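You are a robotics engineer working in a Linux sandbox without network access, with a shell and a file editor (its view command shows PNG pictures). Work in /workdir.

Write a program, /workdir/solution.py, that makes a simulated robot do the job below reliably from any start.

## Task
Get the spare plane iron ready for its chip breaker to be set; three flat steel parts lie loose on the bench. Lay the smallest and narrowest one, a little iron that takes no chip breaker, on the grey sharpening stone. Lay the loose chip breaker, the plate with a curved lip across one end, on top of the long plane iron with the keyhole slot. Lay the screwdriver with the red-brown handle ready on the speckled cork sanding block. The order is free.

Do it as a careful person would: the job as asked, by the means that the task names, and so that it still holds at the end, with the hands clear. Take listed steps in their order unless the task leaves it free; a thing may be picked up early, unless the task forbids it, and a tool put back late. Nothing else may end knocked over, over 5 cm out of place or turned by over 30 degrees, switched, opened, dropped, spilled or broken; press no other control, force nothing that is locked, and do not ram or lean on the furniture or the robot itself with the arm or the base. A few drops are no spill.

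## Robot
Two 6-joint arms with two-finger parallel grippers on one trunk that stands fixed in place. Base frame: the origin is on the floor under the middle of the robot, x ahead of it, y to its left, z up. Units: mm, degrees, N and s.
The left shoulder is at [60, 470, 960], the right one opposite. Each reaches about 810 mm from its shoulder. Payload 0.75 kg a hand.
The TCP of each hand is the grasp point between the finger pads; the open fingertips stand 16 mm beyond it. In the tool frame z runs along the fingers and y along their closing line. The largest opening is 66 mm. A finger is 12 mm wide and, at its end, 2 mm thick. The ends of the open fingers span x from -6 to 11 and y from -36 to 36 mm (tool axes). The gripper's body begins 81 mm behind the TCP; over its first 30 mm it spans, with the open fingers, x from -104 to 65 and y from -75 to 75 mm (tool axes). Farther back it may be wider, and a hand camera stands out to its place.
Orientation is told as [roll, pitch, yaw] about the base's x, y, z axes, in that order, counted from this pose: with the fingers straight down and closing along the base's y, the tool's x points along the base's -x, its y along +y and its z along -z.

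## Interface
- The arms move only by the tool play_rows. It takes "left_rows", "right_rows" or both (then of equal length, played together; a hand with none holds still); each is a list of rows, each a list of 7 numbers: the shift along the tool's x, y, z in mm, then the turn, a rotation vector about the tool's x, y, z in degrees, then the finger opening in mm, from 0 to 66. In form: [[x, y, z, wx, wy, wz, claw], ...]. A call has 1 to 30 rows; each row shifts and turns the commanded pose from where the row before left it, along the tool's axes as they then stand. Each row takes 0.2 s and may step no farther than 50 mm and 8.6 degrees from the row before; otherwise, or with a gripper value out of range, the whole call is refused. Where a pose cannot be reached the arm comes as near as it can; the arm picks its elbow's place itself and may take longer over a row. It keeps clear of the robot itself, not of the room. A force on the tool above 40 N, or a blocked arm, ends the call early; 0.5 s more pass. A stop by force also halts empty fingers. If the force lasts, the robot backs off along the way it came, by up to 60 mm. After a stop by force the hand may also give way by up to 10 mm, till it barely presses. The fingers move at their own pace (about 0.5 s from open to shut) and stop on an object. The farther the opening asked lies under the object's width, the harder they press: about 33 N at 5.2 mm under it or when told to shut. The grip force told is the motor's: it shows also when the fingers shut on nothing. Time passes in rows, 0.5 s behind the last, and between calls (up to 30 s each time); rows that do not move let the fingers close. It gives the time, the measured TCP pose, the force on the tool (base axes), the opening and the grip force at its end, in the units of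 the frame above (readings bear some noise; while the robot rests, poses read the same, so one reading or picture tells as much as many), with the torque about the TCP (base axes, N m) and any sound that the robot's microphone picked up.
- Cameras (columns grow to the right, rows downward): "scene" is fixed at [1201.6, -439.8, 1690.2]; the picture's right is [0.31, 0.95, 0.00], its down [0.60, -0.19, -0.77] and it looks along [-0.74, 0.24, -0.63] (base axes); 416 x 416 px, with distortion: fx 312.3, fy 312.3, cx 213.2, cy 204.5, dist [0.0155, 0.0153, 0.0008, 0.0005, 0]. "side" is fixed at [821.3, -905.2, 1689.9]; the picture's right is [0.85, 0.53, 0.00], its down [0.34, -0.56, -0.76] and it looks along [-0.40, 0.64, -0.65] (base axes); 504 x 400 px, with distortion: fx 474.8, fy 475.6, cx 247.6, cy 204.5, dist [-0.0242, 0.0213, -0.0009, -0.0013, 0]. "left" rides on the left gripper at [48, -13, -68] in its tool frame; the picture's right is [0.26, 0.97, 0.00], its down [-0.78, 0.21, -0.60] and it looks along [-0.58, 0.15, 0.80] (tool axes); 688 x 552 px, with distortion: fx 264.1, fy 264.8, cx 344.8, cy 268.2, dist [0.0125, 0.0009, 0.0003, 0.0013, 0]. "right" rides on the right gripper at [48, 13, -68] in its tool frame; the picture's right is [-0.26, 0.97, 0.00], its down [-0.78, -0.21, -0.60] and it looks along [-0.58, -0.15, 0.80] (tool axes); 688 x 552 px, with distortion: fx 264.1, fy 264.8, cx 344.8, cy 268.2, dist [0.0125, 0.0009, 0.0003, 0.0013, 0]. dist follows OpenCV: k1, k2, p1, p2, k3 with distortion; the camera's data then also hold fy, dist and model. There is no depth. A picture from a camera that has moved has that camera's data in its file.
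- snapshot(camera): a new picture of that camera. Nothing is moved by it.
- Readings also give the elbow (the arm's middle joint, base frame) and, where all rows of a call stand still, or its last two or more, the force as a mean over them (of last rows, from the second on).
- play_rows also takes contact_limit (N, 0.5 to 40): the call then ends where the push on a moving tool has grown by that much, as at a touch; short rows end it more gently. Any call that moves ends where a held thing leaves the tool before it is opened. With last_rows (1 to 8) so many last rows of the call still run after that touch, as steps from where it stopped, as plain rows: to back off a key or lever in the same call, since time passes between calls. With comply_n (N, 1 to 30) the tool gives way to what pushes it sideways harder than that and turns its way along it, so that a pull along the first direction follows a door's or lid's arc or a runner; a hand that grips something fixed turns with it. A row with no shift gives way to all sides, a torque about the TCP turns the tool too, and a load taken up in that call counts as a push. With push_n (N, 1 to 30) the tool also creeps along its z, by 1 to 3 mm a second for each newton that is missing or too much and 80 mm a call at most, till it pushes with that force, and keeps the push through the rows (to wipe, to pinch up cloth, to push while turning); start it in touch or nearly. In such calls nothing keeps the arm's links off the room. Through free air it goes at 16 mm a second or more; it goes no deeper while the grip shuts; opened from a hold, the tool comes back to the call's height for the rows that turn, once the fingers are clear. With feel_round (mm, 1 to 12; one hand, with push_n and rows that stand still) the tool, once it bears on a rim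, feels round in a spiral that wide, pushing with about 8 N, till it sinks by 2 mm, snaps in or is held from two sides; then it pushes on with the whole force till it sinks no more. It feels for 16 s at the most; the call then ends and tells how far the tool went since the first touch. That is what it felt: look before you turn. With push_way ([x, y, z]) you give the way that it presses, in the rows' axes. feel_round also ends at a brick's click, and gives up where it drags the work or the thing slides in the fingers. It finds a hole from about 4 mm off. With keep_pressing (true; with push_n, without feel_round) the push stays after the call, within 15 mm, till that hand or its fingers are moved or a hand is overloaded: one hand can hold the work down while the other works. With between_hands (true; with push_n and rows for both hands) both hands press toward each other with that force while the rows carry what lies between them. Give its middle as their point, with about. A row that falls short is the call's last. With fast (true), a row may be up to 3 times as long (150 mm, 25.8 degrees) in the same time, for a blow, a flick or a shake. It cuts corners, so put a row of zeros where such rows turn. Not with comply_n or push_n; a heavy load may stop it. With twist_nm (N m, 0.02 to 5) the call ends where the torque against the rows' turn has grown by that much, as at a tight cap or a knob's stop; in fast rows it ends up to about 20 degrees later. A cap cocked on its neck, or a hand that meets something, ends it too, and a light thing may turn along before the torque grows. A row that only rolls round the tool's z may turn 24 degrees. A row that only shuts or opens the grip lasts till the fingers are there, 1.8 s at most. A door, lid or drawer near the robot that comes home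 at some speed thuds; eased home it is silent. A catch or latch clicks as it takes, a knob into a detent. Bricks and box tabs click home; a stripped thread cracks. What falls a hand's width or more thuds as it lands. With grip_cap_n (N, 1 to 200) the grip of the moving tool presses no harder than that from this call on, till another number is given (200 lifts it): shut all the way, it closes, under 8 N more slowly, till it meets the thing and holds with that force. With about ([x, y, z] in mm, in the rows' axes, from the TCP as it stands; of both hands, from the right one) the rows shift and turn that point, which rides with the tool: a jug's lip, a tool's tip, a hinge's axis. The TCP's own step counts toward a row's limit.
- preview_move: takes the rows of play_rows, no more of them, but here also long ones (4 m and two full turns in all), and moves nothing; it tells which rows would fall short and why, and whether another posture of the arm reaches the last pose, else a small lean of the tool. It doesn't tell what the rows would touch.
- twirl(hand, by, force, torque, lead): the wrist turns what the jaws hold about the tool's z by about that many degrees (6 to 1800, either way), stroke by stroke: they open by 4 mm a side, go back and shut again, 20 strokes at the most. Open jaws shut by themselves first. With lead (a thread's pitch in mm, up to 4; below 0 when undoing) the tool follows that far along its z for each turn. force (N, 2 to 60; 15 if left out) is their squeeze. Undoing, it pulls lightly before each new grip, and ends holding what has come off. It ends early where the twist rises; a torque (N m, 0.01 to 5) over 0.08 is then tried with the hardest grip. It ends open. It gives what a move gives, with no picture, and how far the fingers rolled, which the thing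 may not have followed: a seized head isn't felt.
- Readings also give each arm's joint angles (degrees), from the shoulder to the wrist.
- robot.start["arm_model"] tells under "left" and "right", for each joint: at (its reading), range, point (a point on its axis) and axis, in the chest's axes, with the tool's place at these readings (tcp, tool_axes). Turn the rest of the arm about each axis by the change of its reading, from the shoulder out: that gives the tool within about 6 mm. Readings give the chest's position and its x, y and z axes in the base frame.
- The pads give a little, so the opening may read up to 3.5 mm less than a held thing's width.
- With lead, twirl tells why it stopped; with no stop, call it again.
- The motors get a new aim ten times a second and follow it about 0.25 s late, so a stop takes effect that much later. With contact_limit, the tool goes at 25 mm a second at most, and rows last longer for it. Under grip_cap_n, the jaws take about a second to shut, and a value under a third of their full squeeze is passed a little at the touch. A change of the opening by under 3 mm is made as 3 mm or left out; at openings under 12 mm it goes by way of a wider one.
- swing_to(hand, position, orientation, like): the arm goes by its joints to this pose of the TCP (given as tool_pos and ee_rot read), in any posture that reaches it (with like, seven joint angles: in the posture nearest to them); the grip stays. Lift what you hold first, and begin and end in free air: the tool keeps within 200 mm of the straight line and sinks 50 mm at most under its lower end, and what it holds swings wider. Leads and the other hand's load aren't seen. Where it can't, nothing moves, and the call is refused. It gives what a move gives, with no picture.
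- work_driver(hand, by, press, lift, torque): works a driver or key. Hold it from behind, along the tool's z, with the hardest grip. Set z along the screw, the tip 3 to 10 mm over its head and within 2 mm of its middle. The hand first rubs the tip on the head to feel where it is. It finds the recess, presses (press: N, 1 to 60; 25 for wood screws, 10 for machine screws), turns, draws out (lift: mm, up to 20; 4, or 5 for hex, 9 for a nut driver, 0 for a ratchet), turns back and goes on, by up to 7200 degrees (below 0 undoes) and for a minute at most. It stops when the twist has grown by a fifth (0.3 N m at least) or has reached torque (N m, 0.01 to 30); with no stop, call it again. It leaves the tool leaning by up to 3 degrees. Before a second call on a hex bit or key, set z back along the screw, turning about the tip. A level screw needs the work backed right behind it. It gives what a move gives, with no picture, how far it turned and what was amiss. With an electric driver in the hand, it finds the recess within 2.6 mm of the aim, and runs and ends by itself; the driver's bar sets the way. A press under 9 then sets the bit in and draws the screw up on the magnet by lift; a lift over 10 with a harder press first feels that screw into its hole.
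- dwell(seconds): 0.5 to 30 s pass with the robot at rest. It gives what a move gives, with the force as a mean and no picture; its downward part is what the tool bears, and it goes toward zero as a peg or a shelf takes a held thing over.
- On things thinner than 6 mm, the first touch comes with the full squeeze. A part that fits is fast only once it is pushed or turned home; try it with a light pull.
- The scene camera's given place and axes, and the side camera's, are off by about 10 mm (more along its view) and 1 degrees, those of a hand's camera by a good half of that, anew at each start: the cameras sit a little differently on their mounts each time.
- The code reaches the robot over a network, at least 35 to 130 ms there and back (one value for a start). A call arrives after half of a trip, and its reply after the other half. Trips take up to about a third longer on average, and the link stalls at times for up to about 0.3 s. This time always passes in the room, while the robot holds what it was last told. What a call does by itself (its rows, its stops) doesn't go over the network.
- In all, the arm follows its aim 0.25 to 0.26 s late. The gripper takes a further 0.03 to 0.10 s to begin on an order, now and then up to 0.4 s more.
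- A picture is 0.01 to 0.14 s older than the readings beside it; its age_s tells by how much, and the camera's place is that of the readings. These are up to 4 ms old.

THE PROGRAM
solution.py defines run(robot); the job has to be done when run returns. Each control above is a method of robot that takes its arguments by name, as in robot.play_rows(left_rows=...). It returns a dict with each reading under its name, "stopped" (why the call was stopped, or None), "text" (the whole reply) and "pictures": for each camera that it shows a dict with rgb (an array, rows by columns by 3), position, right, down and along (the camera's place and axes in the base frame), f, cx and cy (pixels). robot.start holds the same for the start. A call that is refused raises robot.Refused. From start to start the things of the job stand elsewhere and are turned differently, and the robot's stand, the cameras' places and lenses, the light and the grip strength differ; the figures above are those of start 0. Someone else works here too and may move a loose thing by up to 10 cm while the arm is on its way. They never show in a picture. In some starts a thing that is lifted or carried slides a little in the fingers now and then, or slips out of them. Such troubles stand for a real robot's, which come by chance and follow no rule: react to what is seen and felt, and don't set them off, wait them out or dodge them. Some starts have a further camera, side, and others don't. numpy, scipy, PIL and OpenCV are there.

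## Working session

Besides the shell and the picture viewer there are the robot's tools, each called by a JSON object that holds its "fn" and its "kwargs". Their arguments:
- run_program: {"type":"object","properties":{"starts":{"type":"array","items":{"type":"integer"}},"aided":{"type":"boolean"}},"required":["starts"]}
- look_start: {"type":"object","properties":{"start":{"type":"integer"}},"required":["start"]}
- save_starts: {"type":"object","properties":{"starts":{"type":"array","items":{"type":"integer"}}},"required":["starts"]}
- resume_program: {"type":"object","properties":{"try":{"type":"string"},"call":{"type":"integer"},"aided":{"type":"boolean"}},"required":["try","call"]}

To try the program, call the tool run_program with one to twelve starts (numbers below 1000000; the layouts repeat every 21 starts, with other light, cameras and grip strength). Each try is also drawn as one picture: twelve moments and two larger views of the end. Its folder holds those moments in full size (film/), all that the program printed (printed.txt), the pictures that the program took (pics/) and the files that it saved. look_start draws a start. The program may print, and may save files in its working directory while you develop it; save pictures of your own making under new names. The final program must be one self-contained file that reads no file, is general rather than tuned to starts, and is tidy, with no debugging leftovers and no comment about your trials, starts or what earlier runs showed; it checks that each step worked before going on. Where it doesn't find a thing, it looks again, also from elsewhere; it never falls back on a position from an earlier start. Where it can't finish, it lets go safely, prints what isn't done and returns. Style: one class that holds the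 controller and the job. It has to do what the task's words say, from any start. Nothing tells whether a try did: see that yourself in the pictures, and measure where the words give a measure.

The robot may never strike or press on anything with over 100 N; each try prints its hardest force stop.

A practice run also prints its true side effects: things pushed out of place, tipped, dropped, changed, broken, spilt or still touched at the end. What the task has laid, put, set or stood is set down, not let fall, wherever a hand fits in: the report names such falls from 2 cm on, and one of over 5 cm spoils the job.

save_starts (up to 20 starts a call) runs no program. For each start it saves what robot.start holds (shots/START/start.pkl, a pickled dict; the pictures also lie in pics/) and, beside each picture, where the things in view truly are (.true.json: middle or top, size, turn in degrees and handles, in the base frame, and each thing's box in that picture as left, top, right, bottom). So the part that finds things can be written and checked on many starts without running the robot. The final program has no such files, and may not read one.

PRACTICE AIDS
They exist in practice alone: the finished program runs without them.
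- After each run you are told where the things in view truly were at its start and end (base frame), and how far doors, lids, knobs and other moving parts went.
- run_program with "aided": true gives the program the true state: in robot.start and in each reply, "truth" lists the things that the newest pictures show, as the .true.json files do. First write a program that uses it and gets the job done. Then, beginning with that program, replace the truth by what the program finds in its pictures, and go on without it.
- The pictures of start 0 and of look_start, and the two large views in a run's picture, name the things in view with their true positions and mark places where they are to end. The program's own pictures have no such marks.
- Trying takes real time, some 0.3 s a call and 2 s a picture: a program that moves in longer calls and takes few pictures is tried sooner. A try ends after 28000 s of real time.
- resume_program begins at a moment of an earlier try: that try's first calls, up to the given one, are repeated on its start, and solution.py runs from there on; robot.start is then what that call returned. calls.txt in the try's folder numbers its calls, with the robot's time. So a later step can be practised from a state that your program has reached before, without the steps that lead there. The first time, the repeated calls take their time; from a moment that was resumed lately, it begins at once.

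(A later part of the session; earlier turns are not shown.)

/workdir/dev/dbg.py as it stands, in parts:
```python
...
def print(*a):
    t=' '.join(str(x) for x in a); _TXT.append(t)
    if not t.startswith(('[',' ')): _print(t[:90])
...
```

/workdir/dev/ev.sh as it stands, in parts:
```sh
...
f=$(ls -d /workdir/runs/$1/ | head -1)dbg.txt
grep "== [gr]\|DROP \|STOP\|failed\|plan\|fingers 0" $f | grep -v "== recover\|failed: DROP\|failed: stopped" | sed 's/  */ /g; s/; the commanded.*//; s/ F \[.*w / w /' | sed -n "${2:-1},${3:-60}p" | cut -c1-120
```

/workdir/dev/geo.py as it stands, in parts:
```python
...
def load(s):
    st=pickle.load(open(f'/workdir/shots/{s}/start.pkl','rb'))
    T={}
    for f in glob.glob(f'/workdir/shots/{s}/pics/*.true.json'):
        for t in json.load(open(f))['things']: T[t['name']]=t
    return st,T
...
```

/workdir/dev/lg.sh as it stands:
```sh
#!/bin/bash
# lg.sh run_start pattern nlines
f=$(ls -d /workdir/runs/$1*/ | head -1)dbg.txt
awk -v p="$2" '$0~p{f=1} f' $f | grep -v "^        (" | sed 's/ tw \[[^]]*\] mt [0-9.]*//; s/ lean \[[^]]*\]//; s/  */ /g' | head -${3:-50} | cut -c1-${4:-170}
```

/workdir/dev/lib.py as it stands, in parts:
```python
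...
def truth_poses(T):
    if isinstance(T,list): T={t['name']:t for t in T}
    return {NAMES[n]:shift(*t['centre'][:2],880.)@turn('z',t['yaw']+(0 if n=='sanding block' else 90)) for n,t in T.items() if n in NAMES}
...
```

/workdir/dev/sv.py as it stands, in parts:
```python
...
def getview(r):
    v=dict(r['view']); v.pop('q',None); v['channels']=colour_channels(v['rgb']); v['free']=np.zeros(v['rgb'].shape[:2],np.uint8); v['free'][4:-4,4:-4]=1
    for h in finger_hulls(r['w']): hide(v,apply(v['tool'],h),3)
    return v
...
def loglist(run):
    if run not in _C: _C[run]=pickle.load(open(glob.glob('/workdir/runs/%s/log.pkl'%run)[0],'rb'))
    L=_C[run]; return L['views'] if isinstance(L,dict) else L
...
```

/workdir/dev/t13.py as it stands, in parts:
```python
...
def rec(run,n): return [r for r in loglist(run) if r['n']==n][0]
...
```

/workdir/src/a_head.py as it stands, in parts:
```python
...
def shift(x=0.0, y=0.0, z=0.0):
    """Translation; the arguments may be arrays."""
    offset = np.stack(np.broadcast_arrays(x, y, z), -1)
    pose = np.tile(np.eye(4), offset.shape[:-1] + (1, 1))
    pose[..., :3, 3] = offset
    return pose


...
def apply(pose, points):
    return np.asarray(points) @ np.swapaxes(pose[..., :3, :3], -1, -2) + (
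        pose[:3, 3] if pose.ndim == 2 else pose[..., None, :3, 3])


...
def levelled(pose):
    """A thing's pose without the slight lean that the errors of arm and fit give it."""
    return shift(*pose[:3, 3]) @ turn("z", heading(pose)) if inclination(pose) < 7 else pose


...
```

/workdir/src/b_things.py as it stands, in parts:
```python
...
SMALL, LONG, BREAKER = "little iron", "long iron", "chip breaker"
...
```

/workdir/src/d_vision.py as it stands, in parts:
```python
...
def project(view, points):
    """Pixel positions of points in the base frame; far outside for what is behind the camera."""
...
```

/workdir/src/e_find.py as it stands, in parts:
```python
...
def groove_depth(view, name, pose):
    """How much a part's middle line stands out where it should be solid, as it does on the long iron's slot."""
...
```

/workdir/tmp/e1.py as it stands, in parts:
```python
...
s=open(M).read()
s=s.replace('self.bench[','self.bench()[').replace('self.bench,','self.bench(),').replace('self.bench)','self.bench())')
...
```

{"fn": "run_program", "kwargs": {"starts": [39,41,50,51,53,54], "aided": true}}

```text
start 39: the program ran to its end; ended at 1098 s after 553 calls; force stops 0; side effects: spare breaker is still touched; spare breaker was dropped, not set down; picture: runs/016_start39/film.png
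truly, at the start (base frame, mm): block plane iron middle [434.0, -76.0, 881.0], turned -18.0 degrees; diamond sharpening stone middle [540.0, -270.0, 893.0], turned 90.0 degrees; spare chip breaker middle [440.0, 73.0, 888.0], turned 0.0 degrees; spare iron middle [504.0, -132.0, 881.0], turned -63.0 degrees; chip breaker screwdriver middle [356.0, 274.0, 890.0], turned -76.0 degrees; sanding block middle [555.0, 73.0, 895.0], turned -137.0 degrees; spare chip breaker screw middle [440.0, 92.0, 883.0], turned to 179.9 degrees (shut 0.0, open 180.0); beeswax block middle [560.0, 350.0, 891.0], turned 70.0 degrees
truly, at the end (base frame, mm): block plane iron middle [539.0, -267.0, 907.0], turned -90.0 degrees; diamond sharpening stone middle [540.0, -270.0, 893.0], turned 90.0 degrees; spare chip breaker middle [159.0, -45.0, 71.0], turned 0.0 degrees; spare iron middle [501.0, -138.0, 881.0], turned -60.0 degrees; chip breaker screwdriver middle [574.0, 74.0, 920.0], turned 101.0 degrees; sanding block middle [557.0, 71.0, 895.0], turned -139.0 degrees; smoothing plane lateral lever middle [515.0, -515.0, 985.0], turned to 0.0 degrees (shut -24.0, open 24.0); smoothing plane cam lever middle [512.0, -538.0, 988.0], turned to -0.0 degrees (shut 0.0, open 95.0); smoothing plane iron middle [508.0, -559.0, 950.0], turned -8.0 degrees; smoothing plane depth wheel middle [510.0, -546.0, 914.0], turned to 60.0 degrees (shut -120.0, open 240.0); smoothing plane middle [507.0, -566.0, 942.0], turned -8.0 degrees; smoothing plane lever cap middle [505.0, -585.0, 939.0], turned -8.0 degrees; beeswax block middle [560.0, 350.0, 891.0], turned 70.0 degrees; smoothing plane chip breaker middle [505.0, -583.0, 932.0], turned -8.0 degrees; jack plane cam lever middle [613.0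, -515.0, 988.0], turned to -0.0 degrees (shut 0.0, open 95.0); jack plane iron middle [609.0, -535.0, 950.0], turned -9.0 degrees
truly, parts that move: spare chip breaker screw turns from 0 (shut) to 180 (open) degrees: 179.9 at the start, 179.5 to 180 on the way, 179.5 at the end; smoothing plane depth wheel turns from -120 (shut) to 240 (open) degrees: 60 at the start, 60 to 60 on the way, 60 at the end; jack plane lateral lever turns from -24 (shut) to 24 (open) degrees: 0 at the start, 0 to 0 on the way, 0 at the end; jack plane cam lever turns from 0 (shut) to 95 (open) degrees: -0 at the start, -0 to -0 on the way, -0 at the end; jack plane depth wheel turns from -120 (shut) to 240 (open) degrees: 60 at the start, 60 to 60 on the way, 60 at the end; smoothing plane lateral lever turns from -24 (shut) to 24 (open) degrees: 0 at the start, 0 to 0 on the way, 0 at the end; smoothing plane cam lever turns from 0 (shut) to 95 (open) degrees: -0 at the start, -0 to -0 on the way, -0 at the end; short jack plane cam lever turns from 0 (shut) to 95 (open) degrees: -0 at the start, -0 to -0 on the way, -0 at the end
transfer failed: DROP
transfer failed: DROP
transfer failed: DROP
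transfer failed: it isn't where it was
transfer failed: it isn't where it was
transfer failed: it isn't where it was
transfer failed: can't find the chip breaker
transfer failed: it isn't where it was
transfer failed: can't find the chip breaker
transfer failed: can't find the chip breaker
transfer failed: can't find the chip breaker
transfer failed: DROP
transfer failed: DROP
still_in_place failed: a pose was out of reach
transfer failed: no hand finds a way to move it
transfer failed: no hand finds a way to move it
transfer failed: no hand finds a way to move it
transfer failed: no hand finds a way to move it
transfer failed: no hand finds a way to move it
transfer failed: no hand finds a way to move it
transfer failed: no hand finds a way to move it
transfer failed: no hand finds a way to move it
transfer failed: no hand finds a way to move it
transfer failed: no hand finds a way to move it
transfer failed: it isn't where it was
transfer failed: can't find the chip breaker
transfer failed: can't find the chip breaker
transfer failed: it isn't where it was
transfer failed: can't find the chip breaker
transfer failed: can't find the chip breaker
transfer failed: it isn't where it was
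transfer failed: it isn't where it was
transfer failed: it isn't where it was
transfer failed: it isn't where it was
not done: little iron, chip breaker

start 41: the program ran to its end; ended at 1406 s after 706 calls; force stops 0; side effects: block iron on the floor; block iron was dropped, not set down; picture: runs/016_start41/film.png
truly, at the start (base frame, mm): block plane iron middle [451.0, 73.0, 881.0], turned 92.0 degrees; diamond sharpening stone middle [492.0, -170.0, 893.0], turned 86.0 degrees; spare chip breaker middle [440.0, 173.0, 888.0], turned 0.0 degrees; spare iron middle [504.0, -32.0, 881.0], turned -63.0 degrees; chip breaker screwdriver middle [565.0, 338.0, 890.0], turned -62.0 degrees; sanding block middle [610.0, 207.0, 895.0], turned 139.0 degrees; spare chip breaker screw middle [440.0, 192.0, 883.0], turned to 179.9 degrees (shut 0.0, open 180.0); beeswax block middle [560.0, 450.0, 891.0], turned 70.0 degrees
truly, at the end (base frame, mm): block plane iron middle [663.0, -45.0, 6.0], turned -142.0 degrees; diamond sharpening stone middle [492.0, -170.0, 893.0], turned 86.0 degrees; spare chip breaker middle [479.0, -6.0, 890.0], turned -92.0 degrees; spare iron middle [489.0, -6.0, 881.0], turned -85.0 degrees; chip breaker screwdriver middle [594.0, 220.0, 920.0], turned -133.0 degrees; sanding block middle [611.0, 206.0, 895.0], turned 138.0 degrees; smoothing plane cam lever middle [512.0, -438.0, 988.0], turned to -0.0 degrees (shut 0.0, open 95.0); smoothing plane lateral lever middle [515.0, -415.0, 985.0], turned to 0.0 degrees (shut -24.0, open 24.0); smoothing plane iron middle [508.0, -459.0, 950.0], turned -8.0 degrees; smoothing plane lever cap middle [505.0, -485.0, 939.0], turned -8.0 degrees; smoothing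 plane chip breaker middle [505.0, -483.0, 932.0], turned -8.0 degrees; smoothing plane middle [507.0, -466.0, 942.0], turned -8.0 degrees; smoothing plane depth wheel middle [510.0, -446.0, 914.0], turned to 60.0 degrees (shut -120.0, open 240.0); jack plane cam lever middle [613.0, -415.0, 988.0], turned to -0.0 degrees (shut 0.0, open 95.0); jack plane lateral lever middle [616.0, -392.0, 986.0], turned to 0.0 degrees (shut -24.0, open 24.0); beeswax block middle [560.0, 450.0, 891.0], turned 70.0 degrees
truly, parts that move: spare chip breaker screw turns from 0 (shut) to 180 (open) degrees: 179.9 at the start, 173.4 to 180 on the way, 173.4 at the end; smoothing plane cam lever turns from 0 (shut) to 95 (open) degrees: -0 at the start, -0 to -0 on the way, -0 at the end; smoothing plane lateral lever turns from -24 (shut) to 24 (open) degrees: 0 at the start, 0 to 0 on the way, 0 at the end; jack plane cam lever turns from 0 (shut) to 95 (open) degrees: -0 at the start, -0 to -0 on the way, -0 at the end; jack plane lateral lever turns from -24 (shut) to 24 (open) degrees: 0 at the start, 0 to 0 on the way, 0 at the end; smoothing plane depth wheel turns from -120 (shut) to 240 (open) degrees: 60 at the start, 60 to 60 on the way, 60 at the end; short jack plane depth wheel turns from -120 (shut) to 240 (open) degrees: 60 at the start, 60 to 60 on the way, 60 at the end; short jack plane cam lever turns from 0 (shut) to 95 (open) degrees: -0 at the start, -0 to -0 on the way, -0 at the end
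transfer failed: stopped in row 3 (left hand): the held thing left the tool
transfer failed: stopped in row 21 (left hand): the held thing left the tool
transfer failed: stopped in row 6 (left hand): the held thing left the tool
transfer failed: stopped in row 15 (right hand): the held thing left the tool
transfer failed: stopped in row 16 (right hand): the held thing left the tool
transfer failed: stopped in row 5 (right hand): the held thing left the tool
transfer failed: stopped in row 5 (right hand): the held thing left the tool
transfer failed: can't find the little iron
transfer failed: can't find the little iron
transfer failed: can't find the little iron
transfer failed: the long iron is out of this hand's reach
transfer failed: DROP
transfer failed: the long iron is out of this hand's reach
transfer failed: DROP
transfer failed: the long iron is out of this hand's reach
transfer failed: the long iron is out of this hand's reach
transfer failed: the long iron is out of this hand's reach
transfer failed: the long iron is out of this hand's reach
transfer failed: the long iron is out of this hand's reach
transfer failed: stopped in row 8 (left hand): the held thing left the tool
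transfer failed: DROP
transfer failed: it isn't where it was
transfer failed: it has moved
transfer failed: it has moved
transfer failed: it isn't where it was
transfer failed: it has moved
transfer failed: it isn't where it was
transfer failed: it isn't where it was
transfer failed: it has moved
transfer failed: it isn't where it was
transfer failed: it isn't where it was
not done: little iron

start 50: the program ran to its end; ended at 288 s after 180 calls; force stops 0; side effects: none; picture: runs/016_start50/film.png
truly, at the start (base frame, mm): block plane iron middle [401.0, -7.0, 881.0], turned 112.0 degrees; diamond sharpening stone middle [507.0, -146.0, 893.0], turned 89.0 degrees; spare chip breaker middle [390.0, 173.0, 888.0], turned 0.0 degrees; spare iron middle [454.0, -32.0, 883.0], turned -63.0 degrees; chip breaker screwdriver middle [352.0, 358.0, 890.0], turned 0.0 degrees; sanding block middle [542.0, 239.0, 895.0], turned 46.0 degrees; spare chip breaker screw middle [390.0, 192.0, 883.0], turned to 179.9 degrees (shut 0.0, open 180.0); beeswax block middle [510.0, 450.0, 891.0], turned 70.0 degrees; short jack plane cam lever middle [756.0, 304.0, 985.0], turned to -0.0 degrees (shut 0.0, open 95.0); short jack plane lever cap middle [754.0, 259.0, 935.0], turned -2.0 degrees; short jack plane iron middle [755.0, 285.0, 946.0], turned -2.0 degrees; short jack plane lateral lever middle [757.0, 327.0, 983.0], turned to 0.0 degrees (shut -24.0, open 24.0); short jack plane chip breaker middle [754.0, 261.0, 927.0], turned -2.0 degrees; smoothing plane lateral lever middle [465.0, -415.0, 985.0], turned to 0.0 degrees (shut -24.0, open 24.0); short jack plane middle [755.0, 281.0, 943.0], turned -2.0 degrees; short jack plane depth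 wheel middle [756.0, 299.0, 911.0], turned to 60.0 degrees (shut -120.0, open 240.0)
truly, at the end (base frame, mm): block plane iron middle [506.0, -143.0, 907.0], turned 89.0 degrees; diamond sharpening stone middle [507.0, -146.0, 893.0], turned 89.0 degrees; spare chip breaker middle [446.0, -32.0, 891.0], turned -62.0 degrees; spare iron middle [453.0, -26.0, 881.0], turned -62.0 degrees; chip breaker screwdriver middle [548.0, 259.0, 920.0], turned 136.0 degrees; sanding block middle [542.0, 239.0, 895.0], turned 46.0 degrees; smoothing plane cam lever middle [462.0, -438.0, 988.0], turned to -0.0 degrees (shut 0.0, open 95.0); smoothing plane lateral lever middle [465.0, -415.0, 985.0], turned to 0.0 degrees (shut -24.0, open 24.0); smoothing plane iron middle [458.0, -459.0, 950.0], turned -8.0 degrees; smoothing plane lever cap middle [455.0, -485.0, 939.0], turned -8.0 degrees; smoothing plane chip breaker middle [455.0, -483.0, 932.0], turned -8.0 degrees; smoothing plane middle [457.0, -466.0, 942.0], turned -8.0 degrees; smoothing plane depth wheel middle [460.0, -446.0, 914.0], turned to 60.0 degrees (shut -120.0, open 240.0); jack plane cam lever middle [563.0, -415.0, 988.0], turned to -0.0 degrees (shut 0.0, open 95.0); jack plane lateral lever middle [566.0, -392.0, 986.0], turned to 0.0 degrees (shut -24.0, open 24.0); jack plane iron middle [559.0, -435.0, 950.0], turned -9.0 degrees
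truly, parts that move: spare chip breaker screw turns from 0 (shut) to 180 (open) degrees: 179.9 at the start, 179.5 to 180 on the way, 180 at the end; short jack plane cam lever turns from 0 (shut) to 95 (open) degrees: -0 at the start, -0 to -0 on the way, -0 at the end; short jack plane lateral lever turns from -24 (shut) to 24 (open) degrees: 0 at the start, 0 to 0 on the way, 0 at the end; smoothing plane lateral lever turns from -24 (shut) to 24 (open) degrees: 0 at the start, 0 to 0 on the way, 0 at the end; short jack plane depth wheel turns from -120 (shut) to 240 (open) degrees: 60 at the start, 60 to 60 on the way, 60 at the end; smoothing plane cam lever turns from 0 (shut) to 95 (open) degrees: -0 at the start, -0 to -0 on the way, -0 at the end; smoothing plane depth wheel turns from -120 (shut) to 240 (open) degrees: 60 at the start, 60 to 60 on the way, 60 at the end; jack plane depth wheel turns from -120 (shut) to 240 (open) degrees: 60 at the start, 60 to 60 on the way, 60 at the end
transfer failed: it has moved
transfer failed: it isn't where it was
transfer failed: DROP
transfer failed: DROP
transfer failed: DROP
done

start 51: the program ran to its end; ended at 388 s after 259 calls; force stops 1, the hardest at 40 N; side effects: none; picture: runs/016_start51/film.png
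truly, at the start (base frame, mm): block plane iron middle [511.0, 39.0, 881.0], turned -117.0 degrees; diamond sharpening stone middle [609.0, -159.0, 893.0], turned -87.0 degrees; spare chip breaker middle [490.0, 173.0, 888.0], turned 0.0 degrees; spare iron middle [554.0, -32.0, 881.0], turned -63.0 degrees; chip breaker screwdriver middle [487.0, 450.0, 890.0], turned 165.0 degrees; sanding block middle [650.0, 238.0, 895.0], turned 17.0 degrees; spare chip breaker screw middle [490.0, 192.0, 883.0], turned to 179.9 degrees (shut 0.0, open 180.0); beeswax block middle [610.0, 450.0, 891.0], turned 70.0 degrees
truly, at the end (base frame, mm): block plane iron middle [600.0, -151.0, 907.0], turned 93.0 degrees; diamond sharpening stone middle [609.0, -159.0, 893.0], turned -87.0 degrees; spare chip breaker middle [545.0, -38.0, 891.0], turned -63.0 degrees; spare iron middle [554.0, -32.0, 881.0], turned -63.0 degrees; chip breaker screwdriver middle [674.0, 239.0, 920.0], turned 97.0 degrees; sanding block middle [654.0, 231.0, 895.0], turned 18.0 degrees; smoothing plane cam lever middle [562.0, -438.0, 988.0], turned to -0.0 degrees (shut 0.0, open 95.0); smoothing plane iron middle [558.0, -459.0, 950.0], turned -8.0 degrees; smoothing plane lever cap middle [555.0, -485.0, 939.0], turned -8.0 degrees; smoothing plane chip breaker middle [555.0, -483.0, 932.0], turned -8.0 degrees; smoothing plane middle [557.0, -466.0, 942.0], turned -8.0 degrees; smoothing plane depth wheel middle [560.0, -446.0, 914.0], turned to 60.0 degrees (shut -120.0, open 240.0); jack plane cam lever middle [663.0, -415.0, 988.0], turned to -0.0 degrees (shut 0.0, open 95.0); beeswax block middle [610.0, 450.0, 891.0], turned 70.0 degrees; jack plane iron middle [659.0, -435.0, 950.0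], turned -9.0 degrees; jack plane lever cap middle [655.0, -461.0, 939.0], turned -9.0 degrees
truly, parts that move: spare chip breaker screw turns from 0 (shut) to 180 (open) degrees: 179.9 at the start, 179.8 to 180 on the way, 179.9 at the end; smoothing plane cam lever turns from 0 (shut) to 95 (open) degrees: -0 at the start, -0 to -0 on the way, -0 at the end; smoothing plane lateral lever turns from -24 (shut) to 24 (open) degrees: 0 at the start, 0 to 0 on the way, 0 at the end; smoothing plane depth wheel turns from -120 (shut) to 240 (open) degrees: 60 at the start, 60 to 60 on the way, 60 at the end; jack plane cam lever turns from 0 (shut) to 95 (open) degrees: -0 at the start, -0 to -0 on the way, -0 at the end; jack plane lateral lever turns from -24 (shut) to 24 (open) degrees: 0 at the start, 0 to 0 on the way, 0 at the end; jack plane depth wheel turns from -120 (shut) to 240 (open) degrees: 60 at the start, 60 to 60 on the way, 60 at the end; short jack plane cam lever turns from 0 (shut) to 95 (open) degrees: -0 at the start, -0 to -0 on the way, -0 at the end
transfer failed: DROP
transfer failed: DROP
transfer failed: DROP
transfer failed: DROP
transfer failed: DROP
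transfer failed: DROP
done

start 53: the program ran to its end; ended at 471 s after 331 calls; force stops 3, the hardest at 40 N; side effects: none; picture: runs/016_start53/film.png
truly, at the start (base frame, mm): block plane iron middle [498.0, 40.0, 881.0], turned -135.0 degrees; diamond sharpening stone middle [590.0, -170.0, 893.0], turned 90.0 degrees; spare chip breaker middle [490.0, 173.0, 888.0], turned 0.0 degrees; spare iron middle [554.0, -32.0, 881.0], turned -63.0 degrees; chip breaker screwdriver middle [508.0, 289.0, 890.0], turned 85.0 degrees; sanding block middle [650.0, 177.0, 895.0], turned -121.0 degrees; spare chip breaker screw middle [490.0, 192.0, 883.0], turned to 179.9 degrees (shut 0.0, open 180.0); beeswax block middle [610.0, 450.0, 891.0], turned 70.0 degrees; smoothing plane lateral lever middle [565.0, -415.0, 985.0], turned to 0.0 degrees (shut -24.0, open 24.0)
truly, at the end (base frame, mm): block plane iron middle [582.0, -161.0, 907.0], turned -91.0 degrees; diamond sharpening stone middle [590.0, -170.0, 893.0], turned 90.0 degrees; spare chip breaker middle [548.0, -34.0, 890.0], turned -63.0 degrees; spare iron middle [554.0, -32.0, 881.0], turned -63.0 degrees; chip breaker screwdriver middle [680.0, 191.0, 920.0], turned 111.0 degrees; sanding block middle [650.0, 177.0, 895.0], turned -121.0 degrees; smoothing plane cam lever middle [562.0, -438.0, 988.0], turned to -0.0 degrees (shut 0.0, open 95.0); smoothing plane lateral lever middle [565.0, -415.0, 985.0], turned to 0.0 degrees (shut -24.0, open 24.0); smoothing plane iron middle [558.0, -459.0, 950.0], turned -8.0 degrees; smoothing plane lever cap middle [555.0, -485.0, 939.0], turned -8.0 degrees; smoothing plane chip breaker middle [555.0, -483.0, 932.0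], turned -8.0 degrees; smoothing plane middle [557.0, -466.0, 942.0], turned -8.0 degrees; smoothing plane depth wheel middle [560.0, -446.0, 914.0], turned to 60.0 degrees (shut -120.0, open 240.0); jack plane cam lever middle [663.0, -415.0, 988.0], turned to -0.0 degrees (shut 0.0, open 95.0); jack plane iron middle [659.0, -435.0, 950.0], turned -9.0 degrees; beeswax block middle [610.0, 450.0, 891.0], turned 70.0 degrees
truly, parts that move: spare chip breaker screw turns from 0 (shut) to 180 (open) degrees: 179.9 at the start, 177.9 to 180 on the way, 177.9 at the end; smoothing plane lateral lever turns from -24 (shut) to 24 (open) degrees: 0 at the start, 0 to 0 on the way, 0 at the end; smoothing plane cam lever turns from 0 (shut) to 95 (open) degrees: -0 at the start, -0 to -0 on the way, -0 at the end; smoothing plane depth wheel turns from -120 (shut) to 240 (open) degrees: 60 at the start, 60 to 60 on the way, 60 at the end; jack plane cam lever turns from 0 (shut) to 95 (open) degrees: -0 at the start, -0 to -0 on the way, -0 at the end; jack plane lateral lever turns from -24 (shut) to 24 (open) degrees: 0 at the start, 0 to 0 on the way, 0 at the end; short jack plane depth wheel turns from -120 (shut) to 240 (open) degrees: 60 at the start, 60 to 60 on the way, 60 at the end; short jack plane cam lever turns from 0 (shut) to 95 (open) degrees: -0 at the start, -0 to -0 on the way, -0 at the end
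transfer failed: DROP
transfer failed: DROP
transfer failed: stopped in row 6 (left hand): the held thing left the tool
transfer failed: stopped in row 6 (left hand): the held thing left the tool
transfer failed: DROP
transfer failed: DROP
transfer failed: DROP
transfer failed: it has moved
transfer failed: stopped in row 2 (left hand): the force on the tool passed its limit at 4
transfer failed: it has moved
transfer failed: stopped in row 3 (left hand): the held thing left the tool
done

start 54: the program ran to its end; ended at 384 s after 237 calls; force stops 0; side effects: none; picture: runs/016_start54/film.png
truly, at the start (base frame, mm): block plane iron middle [604.0, -53.0, 881.0], turned -63.0 degrees; diamond sharpening stone middle [629.0, -251.0, 893.0], turned 89.0 degrees; spare chip breaker middle [490.0, 73.0, 888.0], turned 0.0 degrees; spare iron middle [554.0, -132.0, 881.0], turned -63.0 degrees; chip breaker screwdriver middle [465.0, 333.0, 890.0], turned 124.0 degrees; sanding block middle [679.0, 155.0, 895.0], turned 7.0 degrees; spare chip breaker screw middle [490.0, 92.0, 883.0], turned to 179.9 degrees (shut 0.0, open 180.0); beeswax block middle [610.0, 350.0, 891.0], turned 70.0 degrees
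truly, at the end (base frame, mm): block plane iron middle [616.0, -241.0, 907.0], turned -92.0 degrees; diamond sharpening stone middle [629.0, -251.0, 893.0], turned 89.0 degrees; spare chip breaker middle [551.0, -128.0, 890.0], turned -65.0 degrees; spare iron middle [558.0, -125.0, 881.0], turned -64.0 degrees; chip breaker screwdriver middle [693.0, 150.0, 920.0], turned 75.0 degrees; sanding block middle [679.0, 155.0, 895.0], turned 7.0 degrees; smoothing plane lateral lever middle [565.0, -515.0, 985.0], turned to 0.0 degrees (shut -24.0, open 24.0); smoothing plane cam lever middle [562.0, -538.0, 988.0], turned to -0.0 degrees (shut 0.0, open 95.0); smoothing plane iron middle [558.0, -559.0, 950.0], turned -8.0 degrees; smoothing plane depth wheel middle [560.0, -546.0, 914.0], turned to 60.0 degrees (shut -120.0, open 240.0); smoothing plane middle [557.0, -566.0, 942.0], turned -8.0 degrees; smoothing plane lever cap middle [555.0, -585.0, 939.0], turned -8.0 degrees; smoothing plane chip breaker middle [555.0, -583.0, 932.0], turned -8.0 degrees; beeswax block middle [610.0, 350.0, 891.0], turned 70.0 degrees; jack plane cam lever middle [663.0, -515.0, 988.0], turned to -0.0 degrees (shut 0.0, open 95.0); jack plane iron middle [659.0, -535.0, 950.0], turned -9.0 degrees
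truly, parts that move: spare chip breaker screw turns from 0 (shut) to 180 (open) degrees: 179.9 at the start, 179.9 to 180 on the way, 180 at the end; smoothing plane lateral lever turns from -24 (shut) to 24 (open) degrees: 0 at the start, 0 to 0 on the way, 0 at the end; smoothing plane cam lever turns from 0 (shut) to 95 (open) degrees: -0 at the start, -0 to -0 on the way, -0 at the end; smoothing plane depth wheel turns from -120 (shut) to 240 (open) degrees: 60 at the start, 60 to 60 on the way, 60 at the end; jack plane lateral lever turns from -24 (shut) to 24 (open) degrees: 0 at the start, 0 to 0 on the way, 0 at the end; short jack plane depth wheel turns from -120 (shut) to 240 (open) degrees: 60 at the start, 60 to 60 on the way, 60 at the end; short jack plane cam lever turns from 0 (shut) to 95 (open) degrees: -0 at the start, -0 to -0 on the way, -0 at the end; jack plane cam lever turns from 0 (shut) to 95 (open) degrees: -0 at the start, -0 to -0 on the way, -0 at the end
transfer failed: DROP
transfer failed: DROP
transfer failed: DROP
transfer failed: DROP
transfer failed: DROP
done
```

```bash
cd /workdir; dev/lg.sh 016_start41 "survey" 900 150 | grep -v "settle\|see \|room\|== survey\|== recover\|== inspect\|way_out" | grep "little ir\|STOP\|held\|==\|fingers\|plan" | grep -v "little ir q.* d \[ *-\?[0-2]\.[0-9]* *-\?[0-2]\.[0-9]* " | sed 's/ F \[[^]]*\]//; s/; the commanded.*//; s/STOP stopped in//' | head -100 | cut -c1-140
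```

```text
 little ir q0.99 at [ 457.1 66.5 880.1 -178.5] d 
 little ir q0.92 at [ 449.7 58.5 883.4 -179.1] d [ 7.6 7.9 3.3 -0.7]
 plan little iron 9.6 right [180. 40. 20.] None
 little ir q1.00 at [ 455.2 68.7 879.4 -178.7] d [-5.7 -8.5 -4.8 0.4]
 plan little iron 9.7 left [180. 15. 0.] [444.4 36. 90. ]
 little ir q0.97 at [ 450.2 70.2 879.7 -178.4] d [ 5. -1.6 0.3 0.3]
 plan little iron -5.0 left [180. 20. 0.] [ 474.4 60. -150. ]
[ 22 56.0] == grasp little iron
[ 29 63.8] fingers 0.0 l tip [450. 67.4 881.3] dir 2 w 34.2
[ 31 65.6] held q0.97 [ 0.2 -0.1 -0.1 0.1 0.2 -0.2] tip in part [-0.5 0.1 1.4] l tip [448.9 66.7 893.8] dir 2 w 34.2
[ 31 65.6] == set_down 
  row 3 (left hand): the held thing left the tool
transfer failed: stopped in row 3 (left hand): the held thing left the tool
 plan little iron 10.8 left [180. 20. 0.] [ 474.4 60. -150. ]
 plan little iron 8.6 left [180. 20. 0.] [474.4 60. 60. ]
[ 38 78.1] == grasp little iron
[ 45 86.8] fingers 0.0 l tip [451.9 66.2 880.9] dir -2 w 34.2
[ 47 88.6] held q0.96 [ 0.6 -0.1 0. 0.2 0. 0.1] tip in part [-1.4 0.1 1.4] l tip [451.3 64.7 894.1] dir -2 w 34.2
[ 47 88.6] == set_down 
  row 21 (left hand): the held thing left the tool
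transfer failed: stopped in row 21 (left hand): the held thing left the tool
 little ir q0.91 at [449.7 40.8 884.2 131.5] d [-17.9 20.8 4.2 20.1]
 plan little iron 10.3 left [180. 20. 0.] [474.4 60. 60. ]
 plan little iron 8.3 left [180. 20. 0.] [474.4 60. 60. ]
[ 54 104.0] == grasp little iron
[ 61 112.7] fingers 0.0 l tip [452.9 39.6 880.2] dir -49 w 34.3
[ 63 114.7] held q0.83 [ 0.6 -0.2 -0.1 0.1 -0.1 0.1] tip in part [-0.8 0.2 1.5] l tip [452.5 44.8 891.6] dir -49 w 34.3
[ 63 114.7] == set_down 
[ 65 119.8] held q0.94 [-0. 0. 0.1 -0.3 0. 0.1] tip in part [-0.8 0.1 1.4] l tip [474.4 60.4 926.7] dir -120 w 34.3
  row 6 (left hand): the held thing left the tool
transfer failed: stopped in row 6 (left hand): the held thing left the tool
 plan little iron 3.9 right [ 0. 35. -10.] None
 plan little iron 2.1 right [ 0. 35. -10.] None
[ 74 138.9] == grasp little iron
[ 81 147.5] fingers 0.0 r tip [474.8 57.7 881.1] dir 64 w 34.2
[ 83 149.3] held q1.00 [-0.6 -0.3 0. -0. 0.1 -0.5] tip in part [-8.9 0.2 1.6] r tip [475.9 55. 891.1] dir 64 w 34.2
[ 83 149.3] == aim 
  row 15 (right hand): the held thing left the tool
transfer failed: stopped in row 15 (right hand): the held thing left the tool
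 little ir q0.82 at [440.7 5.4 892.5 69.7] d [-35.5 26.4 12.5 51.2]
 plan little iron 1.0 right [ 0. 20. 0.] None
 little ir q0.98 at [445.7 14.4 882.3 69.4] d [ 10.2 -1.6 -10.1 -0.3]
 plan little iron -0.7 right [ 0. 25. 0.] None
[ 90 167.3] == grasp little iron
[ 97 175.9] fingers 0.0 r tip [444.9 19.7 880.7] dir 69 w 34.3
[ 99 178.4] held q1.00 [-0.9 -0.2 0.1 -0.1 1. -0.1] tip in part [2.2 0.2 0.3] r tip [437.2 32.9 892.3] dir 69 w 34.3
[ 99 178.4] == aim 
  row 16 (right hand): the held thing left the tool
transfer failed: stopped in row 16 (right hand): the held thing left the tool
 little ir q0.81 at [445.9 -26.9 882.9 22. ] d [3.2 5.5 2.9 0.8]
 plan little iron 0.5 right [ 0. 15. 0.] None
 plan little iron -1.5 right [ 0. 15. 0.] None
[106 194.7] == grasp little iron
[114 203.5] fingers 0.0 r tip [445.3 -23.4 879.6] dir 21 w 34.2
[116 206.6] held q0.98 [ 0.6 -0.3 -0.5 -2.7 0.2 0. ] tip in part [-0.3 0.4 -1.1] r tip [430.2 2.7 894.1] dir 21 w 34.2
[116 206.6] == aim 
  row 5 (right hand): the held thing left the tool
transfer failed: stopped in row 5 (right hand): the held thing left the tool
 little ir q0.91 at [429.8 -3.6 886.9 21. ] d [-1.6 24.2 6.9 8.4]
 plan little iron 0.7 right [ 0. 20. 0.] None
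 plan little iron -1.4 right [ 0. 20. 0.] None
[123 218.6] == grasp little iron
[130 226.9] fingers 0.0 r tip [429.1 1.7 879.7] dir 21 w 34.3
[132 229.7] held q0.98 [-0.2 -0.2 0.1 -0.3 0.7 -0. ] tip in part [ 0.8 0.2 -0.9] r tip [415.3 23.2 890.7] dir 21 w 34.3
[132 229.7] == aim 
  row 5 (right hand): the held thing left the tool
transfer failed: stopped in row 5 (right hand): the held thing left the tool
transfer failed: can't find the little iron
transfer failed: can't find the little iron
transfer failed: can't find the little iron
 plan chip breaker 6.9 left [ 0. 35. 10.] None
 plan chip breaker 4.9 left [ 0. 35. 10.] None
[228 499.4] == grasp chip breaker
[241 514.0] fingers 0.0 l tip [435.5 183.9 881.7] dir 90 w 50.0
[243 515.9] held q0.96 [ 0.3 0.2 -0.1 -0.4 -0.5 0.2] tip in part [ 7.3 -0.2 2.9] l tip [436.8 182. 894.8] dir 90 w 50.0
[243 515.9] == aim 
[243 515.9] == set_down 
[245 517.5] held q0.96 [-0.2 0.1 0. -0.1 -0. -0. ] tip in part [ 7.4 -0.3 2.9] l tip [436. 180.9 926.1] dir 90 w 50.0
[252 527.2] fingers 64.8 l tip [437.1 181.8 882.6] dir 90 w 64.9
 plan chip breaker 7.1 left [ 0. 35. 10.] None
 plan chip breaker 5.1 left [ 0. 35. 10.] None
[256 532.5] == grasp chip breaker
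[268 545.9] fingers 0.0 l tip [437. 181.5 882. ] dir 90 w 50.0
[270 547.7] held q0.97 [ 0.5 0.3 0.3 0.2 -0.3 0.6] tip in part [ 7.2 -0.3 2.7] l tip [438.7 179.9 896.3] dir 90 w 50.0
[270 547.7] == aim 
 plan chip breaker 8.3 left [ 0. 35. 10.] None
 plan chip breaker 6.2 left [ 0. 35. 10.] None
[278 568.9] == grasp chip breaker
[289 581.7] fingers 0.0 l tip [442.8 170.2 882.1] dir 77 w 50.0
[291 583.6] held q0.99 [ 0.4 0.1 0.1 -0.6 -0.1 -0.2] tip in part [ 7.7 -0.2 2.8] l tip [444.1 169.1 896.3] dir 77 w 50.0
[291 583.6] == aim 
[291 583.6] == set_down 
[293 585.2] held q0.99 [-0.5 0.1 0.1 -0.3 0. -0.1] tip in part [ 8.2 -0.3 2.7] l tip [442.7 167.3 926.6] dir 77 w 50.0
[300 595.7] fingers 64.8 l tip [443.4 167.8 882.9] dir 77 w 64.9
 plan chip breaker 8.4 left [ 0. 35. -20.] None
 plan chip breaker 6.4 left [ 0. 35. -20.] None
[304 601.2] == grasp chip breaker
[313 611.0] fingers 0.0 l tip [436.9 138. 882.2] dir 77 w 50.0
[315 612.9] held q1.00 [ 0.4 0.3 -0. -0.6 -0.2 0.2] tip in part [-22.9 -0.2 2.9] l tip [439. 136.9 896.3] dir 77 w 50.0
[315 612.9] == aim 
```

```bash
cd /workdir; cat > dev/t24.py <<'E'
import glob,re,sys
for f in sorted(glob.glob('/workdir/runs/0[01][0-9]_start*/dbg.txt')):
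    run=f.split('/')[3]
    if run[:3]<sys.argv[1]: continue
    out=[];cur=None;part='';t=0
    for l in open(f):
        m=re.match(r'\[ *(\d+) +([\d.]+)\] (.*)',l)
        if m:
            t=float(m[2]); s=m[3]
            if s.startswith('== grasp'): part=s[9].upper()
            elif s.startswith('fingers 0.0'): cur=[part+s[12],t,'']
            elif s.startswith('fingers') and cur: out.append('%s%.0f%s'%(cur[0],t-cur[1],cur[2])); cur=None
            elif s.startswith('DROP') and cur: out.append('%s%.0f%sd'%(cur[0],t-cur[1],cur[2])); cur=None
            elif s.startswith('held') and cur:
                v=[float(x) for x in re.search(r'\[([^]]*)\]',s)[1].split()]
                if max(map(abs,v[:3]))>2.3 or max(map(abs,v[3:]))>3.5: cur[2]+='~'
            elif s.startswith('== recover') and cur and cur[2].endswith('!'): out.append('%s%.0f%s'%(cur[0],t-cur[1],cur[2])); cur=None
        elif 'STOP' in l and 'left the tool' in l and cur: cur[2]+='!'
    print(run,' '.join(out))
E
python dev/t24.py 009
```

```text
009_start0 Lr18~ Cl15 Cr19 Sl30 Sl25 Sl16
009_start12 Lr15 Cr17 Sl18~
009_start8 Lr16 Cl12 Cr16 Sl38~
009_start9 Ll15 Lr18 Cl11 Cr19 Sl20
010_start0 Lr17 Cl15 Cr21 Sl16~
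010_start12 Lr17 Cr9! Sl17
010_start17 Ll15 Lr18 Cl13 Cr17 Sl22
010_start8 Lr15 Cl10 Cr31 Sl25
011_start10 Lr16 Cl3! Cr4! Cl2! Cl12 Cr17~ Sl17
011_start11 Ll14 Lr16~~ Lr17 Cl13 Cr18 Sl13
011_start13 Lr12 Cr15 Sl13
011_start14 Lr18 Cl12 Cr17 Sl20
011_start3 Lr13~! Lr12 Cl12 Cr6! Cr2! Sl23 Cr23~~ Cr19~ Cr4!
011_start4 Lr13 Cl14 Cr22 Sl15
011_start6 Lr12 Cl14 Cr24~ Sl15
011_start7 Lr16 Cr16 Sl16
012_start21 Lr4d Lr16 Cl14~ Cr4d Cr4d Cr6~! Cr20~ Sl4d Sl8d
012_start22 Lr8! Lr4d Lr18 Cl14~ Cr5! Cr5d Cr16 Sl13
012_start23 Ll4d Lr4d Lr10! Lr14 Cl3d Cl3~d Cl13~ Cr18~ Sl5d Sl7d Sl14
012_start26 Lr7d Lr8d Cr4~d Cr4d Cr13 Sl4d Sl4d Sl17 Sl26
012_start30 Ll6d Lr3d Lr16 Cl4d Cl4d Sl5d
014_start30 Sl16
015_start16 Lr19 Cl13 Cr17 Sl16
015_start18 Lr16 Cr10! Cr12 Sl25
015_start19 Lr16 Cr16 Sl15
015_start20 Ll18 Lr15 Cl14 Cr23 Sl14
015_start24 Lr6! Lr16~ Cl5~! Cr27~ Cr4! Cr14 Sl16 Cr18
015_start3 Lr18 Cl10 Cr23 Sl27~
015_start33 Lr14 Cl10 Cr19 Sl19~~
015_start38 Ll12 Ll11~ Lr12 Cl13 Cr16 Sl20
016_start39 Lr4d Lr6d Lr11 Cl14 Cr6d Sl10d Sl7d Sl14
016_start41 Ll4! Ll8! Ll10! Lr7! Lr8! Lr6! Lr6! Cl13 Cl4d Cl14 Cl6d Cl10 Cl13 Cl13 Cl17 Cl14 Cl17 Sl6! Sl5d Sl22~~
016_start50 Lr16 Cr4d Cr4d Cr21 Sl10d Sl14
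016_start51 Ll4d Ll4d Ll15 Lr15 Cl4d Cr3d Cr28 Sl7d Sl4d Sl15
016_start53 Ll3d Ll5d Ll11 Lr15~ Cl5! Cl3! Cl4d Cr4d Cr16 Sl4d Sl25 Sl4! Sl13
016_start54 Lr5d Lr15 Cl14 Cr4d Cr4d Cr16 Sl4d Sl4d Sl15
```

```bash
cd /workdir; dev/lg.sh 016_start39 "plan chip" 400 150 | grep -v "settle\|room\|== survey\|== recover\|way_out\|cork b\|sharpen\|little\|screwd" | sed 's/ F \[[^]]*\]//; s/; the commanded.*//; s/STOP stopped in//' | awk '/fingers 0.0/{n++} n>=2' | head -36 | cut -c1-140; grep -n "still_in_place" -B8 -A3 runs/016_start39/dbg.txt | cut -c1-160
```

```text
[108 146.3] fingers 0.0 r tip [421.8 -15.5 881.8] dir 106 w 49.8
[110 148.1] held q1.00 [-0.1 0.1 0.2 0.6 -0.3 -0.5] tip in part [ 0.4 -0.1 2.4] r tip [422.1 -16.2 894.8] dir 106 w 49.8
[110 148.1] == aim 
[111 152.2] DROP chip breaker r tip [402. -47.1 943.8] dir 56 w 49.8
transfer failed: DROP
[116 158.3] see r tip [ 377. -198.4 1148.1] dir 18 w 65.7
 long iron q1.00 at [ 503.5 -139.9 881.3 30.1] d [ 1. -3.8 -0.5 0.5]
[119 166.2] see l tip [ 378.6 199.5 1148.5] dir -18 w 64.8
[122 175.2] see r tip [ 279.2 -291.9 1144.2] dir 5 w 65.7
 chip brea q0.87 at [ 499. -141.9 884.4 30.7] d [ -21.6 -134.4 4.4 -24.3]
 long iron q0.84 at [ 505.7 -138. 891.3 32. ] d [2.2 0.8 9.9 2. ]
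 plan chip breaker 3.9 right [ 0. 5. -20.] None
[122 175.2] == inspect chip breaker
[124 181.2] see r tip [ 477.5 -154.9 963.1] dir 31 w 65.7
 long iron q0.91 at [ 502.5 -138.6 881.7 30.3] d [-5.6 1.1 -8.4 -1.7]
transfer failed: it isn't where it was
[127 186.4] see r tip [ 380.5 -201.6 1149.8] dir 18 w 65.7
 long iron q1.00 at [ 503. -139.4 880.5 30.3] d [ 0. -1. -1.2 -0. ]
[130 193.0] see l tip [ 376.3 201.4 1147.7] dir -18 w 64.8
[133 199.5] see r tip [ 279.6 -290.2 1142.8] dir 5 w 65.7
 chip brea q0.87 at [ 489.8 -145.1 887. 32.7] d [-9.2 0.3 2.9 1.7]
 long iron q0.83 at [ 504.8 -136.7 890.6 32.2] d [ 2.9 1.5 10.1 1.9]
 plan chip breaker 2.4 right [ 0. 10. 0.] None
[133 199.5] == inspect chip breaker
[135 204.5] see r tip [ 467.1 -157.9 956. ] dir 33 w 65.7
 long iron q0.87 at [ 500.2 -140.5 880.4 30.1] d [-8.5 -0.8 -8.1 -2. ]
transfer failed: it isn't where it was
[138 211.7] see r tip [ 376.1 -199.4 1146.5] dir 18 w 65.7
 long iron q1.00 at [ 501.8 -139.3 880.2 30.3] d [ 2. 0.3 -0.2 0.2]
[141 218.7] see l tip [ 377.9 198.5 1148.8] dir -18 w 64.8
[144 225.7] see r tip [ 279.6 -289.3 1141.8] dir 5 w 65.7
 chip brea q0.87 at [ 485.1 -146.1 887.5 32.9] d [-3.1 -0.1 2. 0. ]
 plan chip breaker 2.2 right [ 0. 10. 20.] None
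[144 225.7] == inspect chip breaker
[146 229.8] see r tip [ 475.8 -153.4 960.8] dir 33 w 65.7
 long iron q0.97 at [ 502. -139.8 879.8 30.3] d [ 0. -0.4 -0.3 -0. ]
568-[347 624.4] settle [-0.6 -0.7  0.9] -> [-2.4 -1.  -6.3] [-0.6  0.6  0.1] 4
569-  room [10. 10.]
570-[349 626.5] fingers 45.0 l tip [536.   69.9 913.5] dir 12 F [ 17.2 -23.    2. ] w 45.6
571-[350 628.3] == inspect screwdriver
572-[352 629.9] see l tip [501.2  62.  975.4] dir 11 F [ 19.1 -23.7   1.9] w 66.0 tw [-0.7 -0.  -0.4  2.5  0.9 -1.4] mt 0.89
573-        screwdriv q0.83 at [ 575.5   77.7  911.2 -169. ] d [-1.4 -0.3 -0.8 -0.1] lean [-0.   0.8]
574-[353 634.1] == inspect little iron
575-  STOP None | 
576:still_in_place failed: a pose was out of reach
577-[355 637.9] == survey 
578-  plan drag inf None
579-  plan little iron inf left [  0.   5. -30.] None
```

View /workdir/runs/016_start41/film.png

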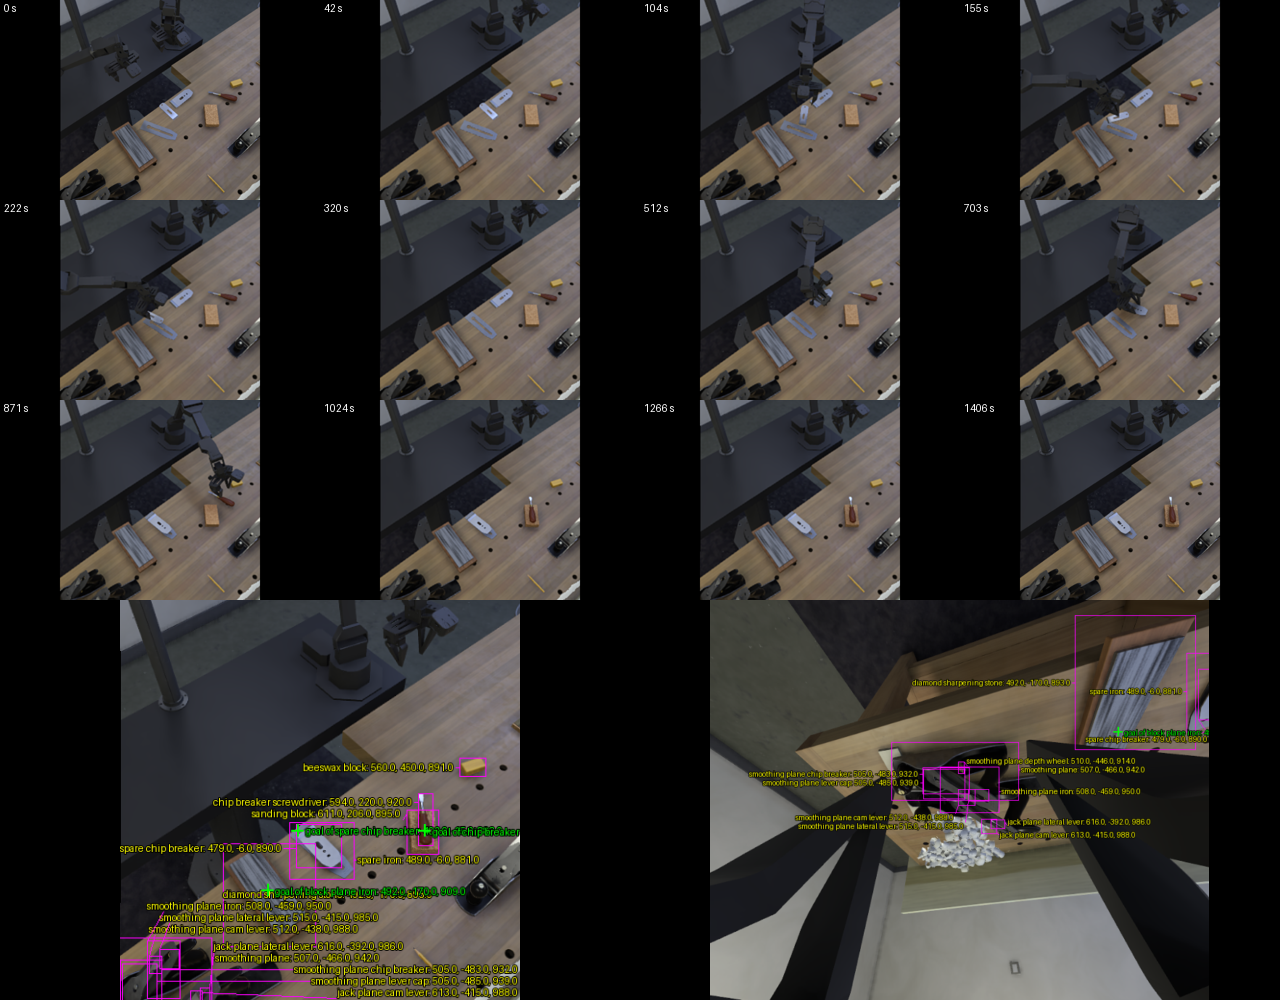

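```bash
cd /workdir; grep "little ir" runs/016_start39/dbg.txt | grep -v "(\|plan\|==" | tail -12 | cut -c1-120; python - <<'E'
import pickle
s=pickle.load(open('/workdir/shots/0/start.pkl','rb'))
print([j['range'] for j in s['arm_model']['left']['joints']] if 'joints' in s['arm_model']['left'] else s['arm_model']['left'])
E
cd dev; cat > t25.py <<'E'
from t13 import *
ims=[]
for run in ('016_start41','016_start39','016_start50','016_start53'):
    r=loglist(run)[0]; v=getview(r); T=truth_poses(r['truth'])
    A=levelled(r['found'][BREAKER]); fix=r['found'][BREAKER]@np.linalg.inv(T[BREAKER])
    x0=T[BREAKER][0,3]; y0=T[BREAKER][1,3]
    Y,X=np.meshgrid(y0+np.arange(200,-250,-1.),x0+np.arange(60,-140,-1.))
    p=project(v,apply(fix,np.stack([X,Y,X*0+880],-1).reshape(-1,3))).reshape(X.shape+(2,)).astype(np.float32)
    im=cv2.remap(v['rgb'][:,:,::-1],p[...,0],p[...,1],1)
    for k in (60,85,110): im[k,::6]=(0,255,255)
    im[::6,200]=(0,255,255); im[::6,100]=(0,255,255)
    ims.append(im)
cv2.imwrite('../tmp/m1.png',cv2.resize(np.vstack([np.hstack(ims[:2]),np.hstack(ims[2:])]),None,fx=1.6,fy=1.6))
r=rec('016_start39',122); v=getview(r); print(groove_depth(v,BREAKER,r['found'][BREAKER]),[groove_depth(v,BREAKER,r['found'][BREAKER]@shift(y=y)) for y in (-6,-3,3,6)])
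E
python t25.py
```

```text
        little ir q0.85 at [ 536.8 -267.1  906.    -0.9] d [-4.2 -1.   2.8 -1.4] lean [-0.   0.4]
        little ir q0.65 at [ 539.2 -266.6  904.7   -0.1] d [ 2.4  0.5 -1.3  0.8] lean [0.4 0.3]
        little ir q0.87 at [ 541.4 -266.7  904.7    0.6] d [ 2.2 -0.1 -0.   0.7] lean [ 0.2 -0.2]
        little ir q0.85 at [ 539.  -266.6  905.3   -0.7] d [-2.4  0.   0.6 -1.3] lean [-0.1  0.2]
        little ir q0.80 at [ 540.1 -266.3  904.5   -0.1] d [ 1.1  0.3 -0.8  0.6] lean [0.1 0.2]
        little ir q0.85 at [ 542.1 -267.2  905.     0.7] d [ 2.  -0.9  0.5  0.8] lean [ 0.2 -0.3]
        little ir q0.88 at [ 540.2 -267.7  904.6   -0.5] d [-1.9 -0.5 -0.4 -1.2] lean [-0.1 -0.1]
        little ir q0.70 at [ 541.5 -265.9  904.7    0. ] d [1.3 1.8 0.1 0.5] lean [0.  0.2]
        little ir q0.86 at [ 543.6 -266.7  905.3    0.7] d [ 2.1 -0.7  0.6  0.6] lean [ 0.1 -0.4]
        little ir q0.88 at [ 538.9 -266.9  907.7   -0.7] d [-4.8 -0.2  2.4 -1.4] lean [-0.1  0.3]
        little ir q0.71 at [ 541.3 -266.1  904.8    0.1] d [ 2.5  0.8 -2.8  0.8] lean [ 0.2 -0. ]
not done: little iron, chip breaker
{'at': [51.35, 14.25, 0.0, 71.74, 0.03, 94.63, 51.19], 'range': [[-175.0, 175.0], [-104.0, 70.0], [0.0, 0.0], [2.0, 178.0], [-175.0, 175.0], [-105.0, 126.0], [-175.0, 175.0]], 'point': [[60.0, 470.0, -48.0], [60.0, 470.0, 0.0], [60.0, 470.0, 0.0], [142.2, 367.3, 276.1], [266.8, 211.4, 290.1], [329.1, 133.5, 297.1], [328.3, 134.4, 192.3]], 'axis': [[0.0, 0.0, -1.0], [0.781, 0.6246, 0.0], [0.0, 0.0, 0.0], [0.781, 0.6246, 0.0], [-0.623, 0.7791, -0.0699], [0.781, 0.6245, -0.0004], [0.0072, -0.0083, 0.9999]], 'slides': [False, False, False, False, False, False, False], 'tcp': [327.7, 135.2, 97.3], 'tool_axes': [[-1.0, 0.002, 0.0064], [0.0021, 1.0, 0.0083], [-0.0064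, 0.0083, -0.9999]]}
0.0 [0.0, 0.0, 0.0, 0.0]
```

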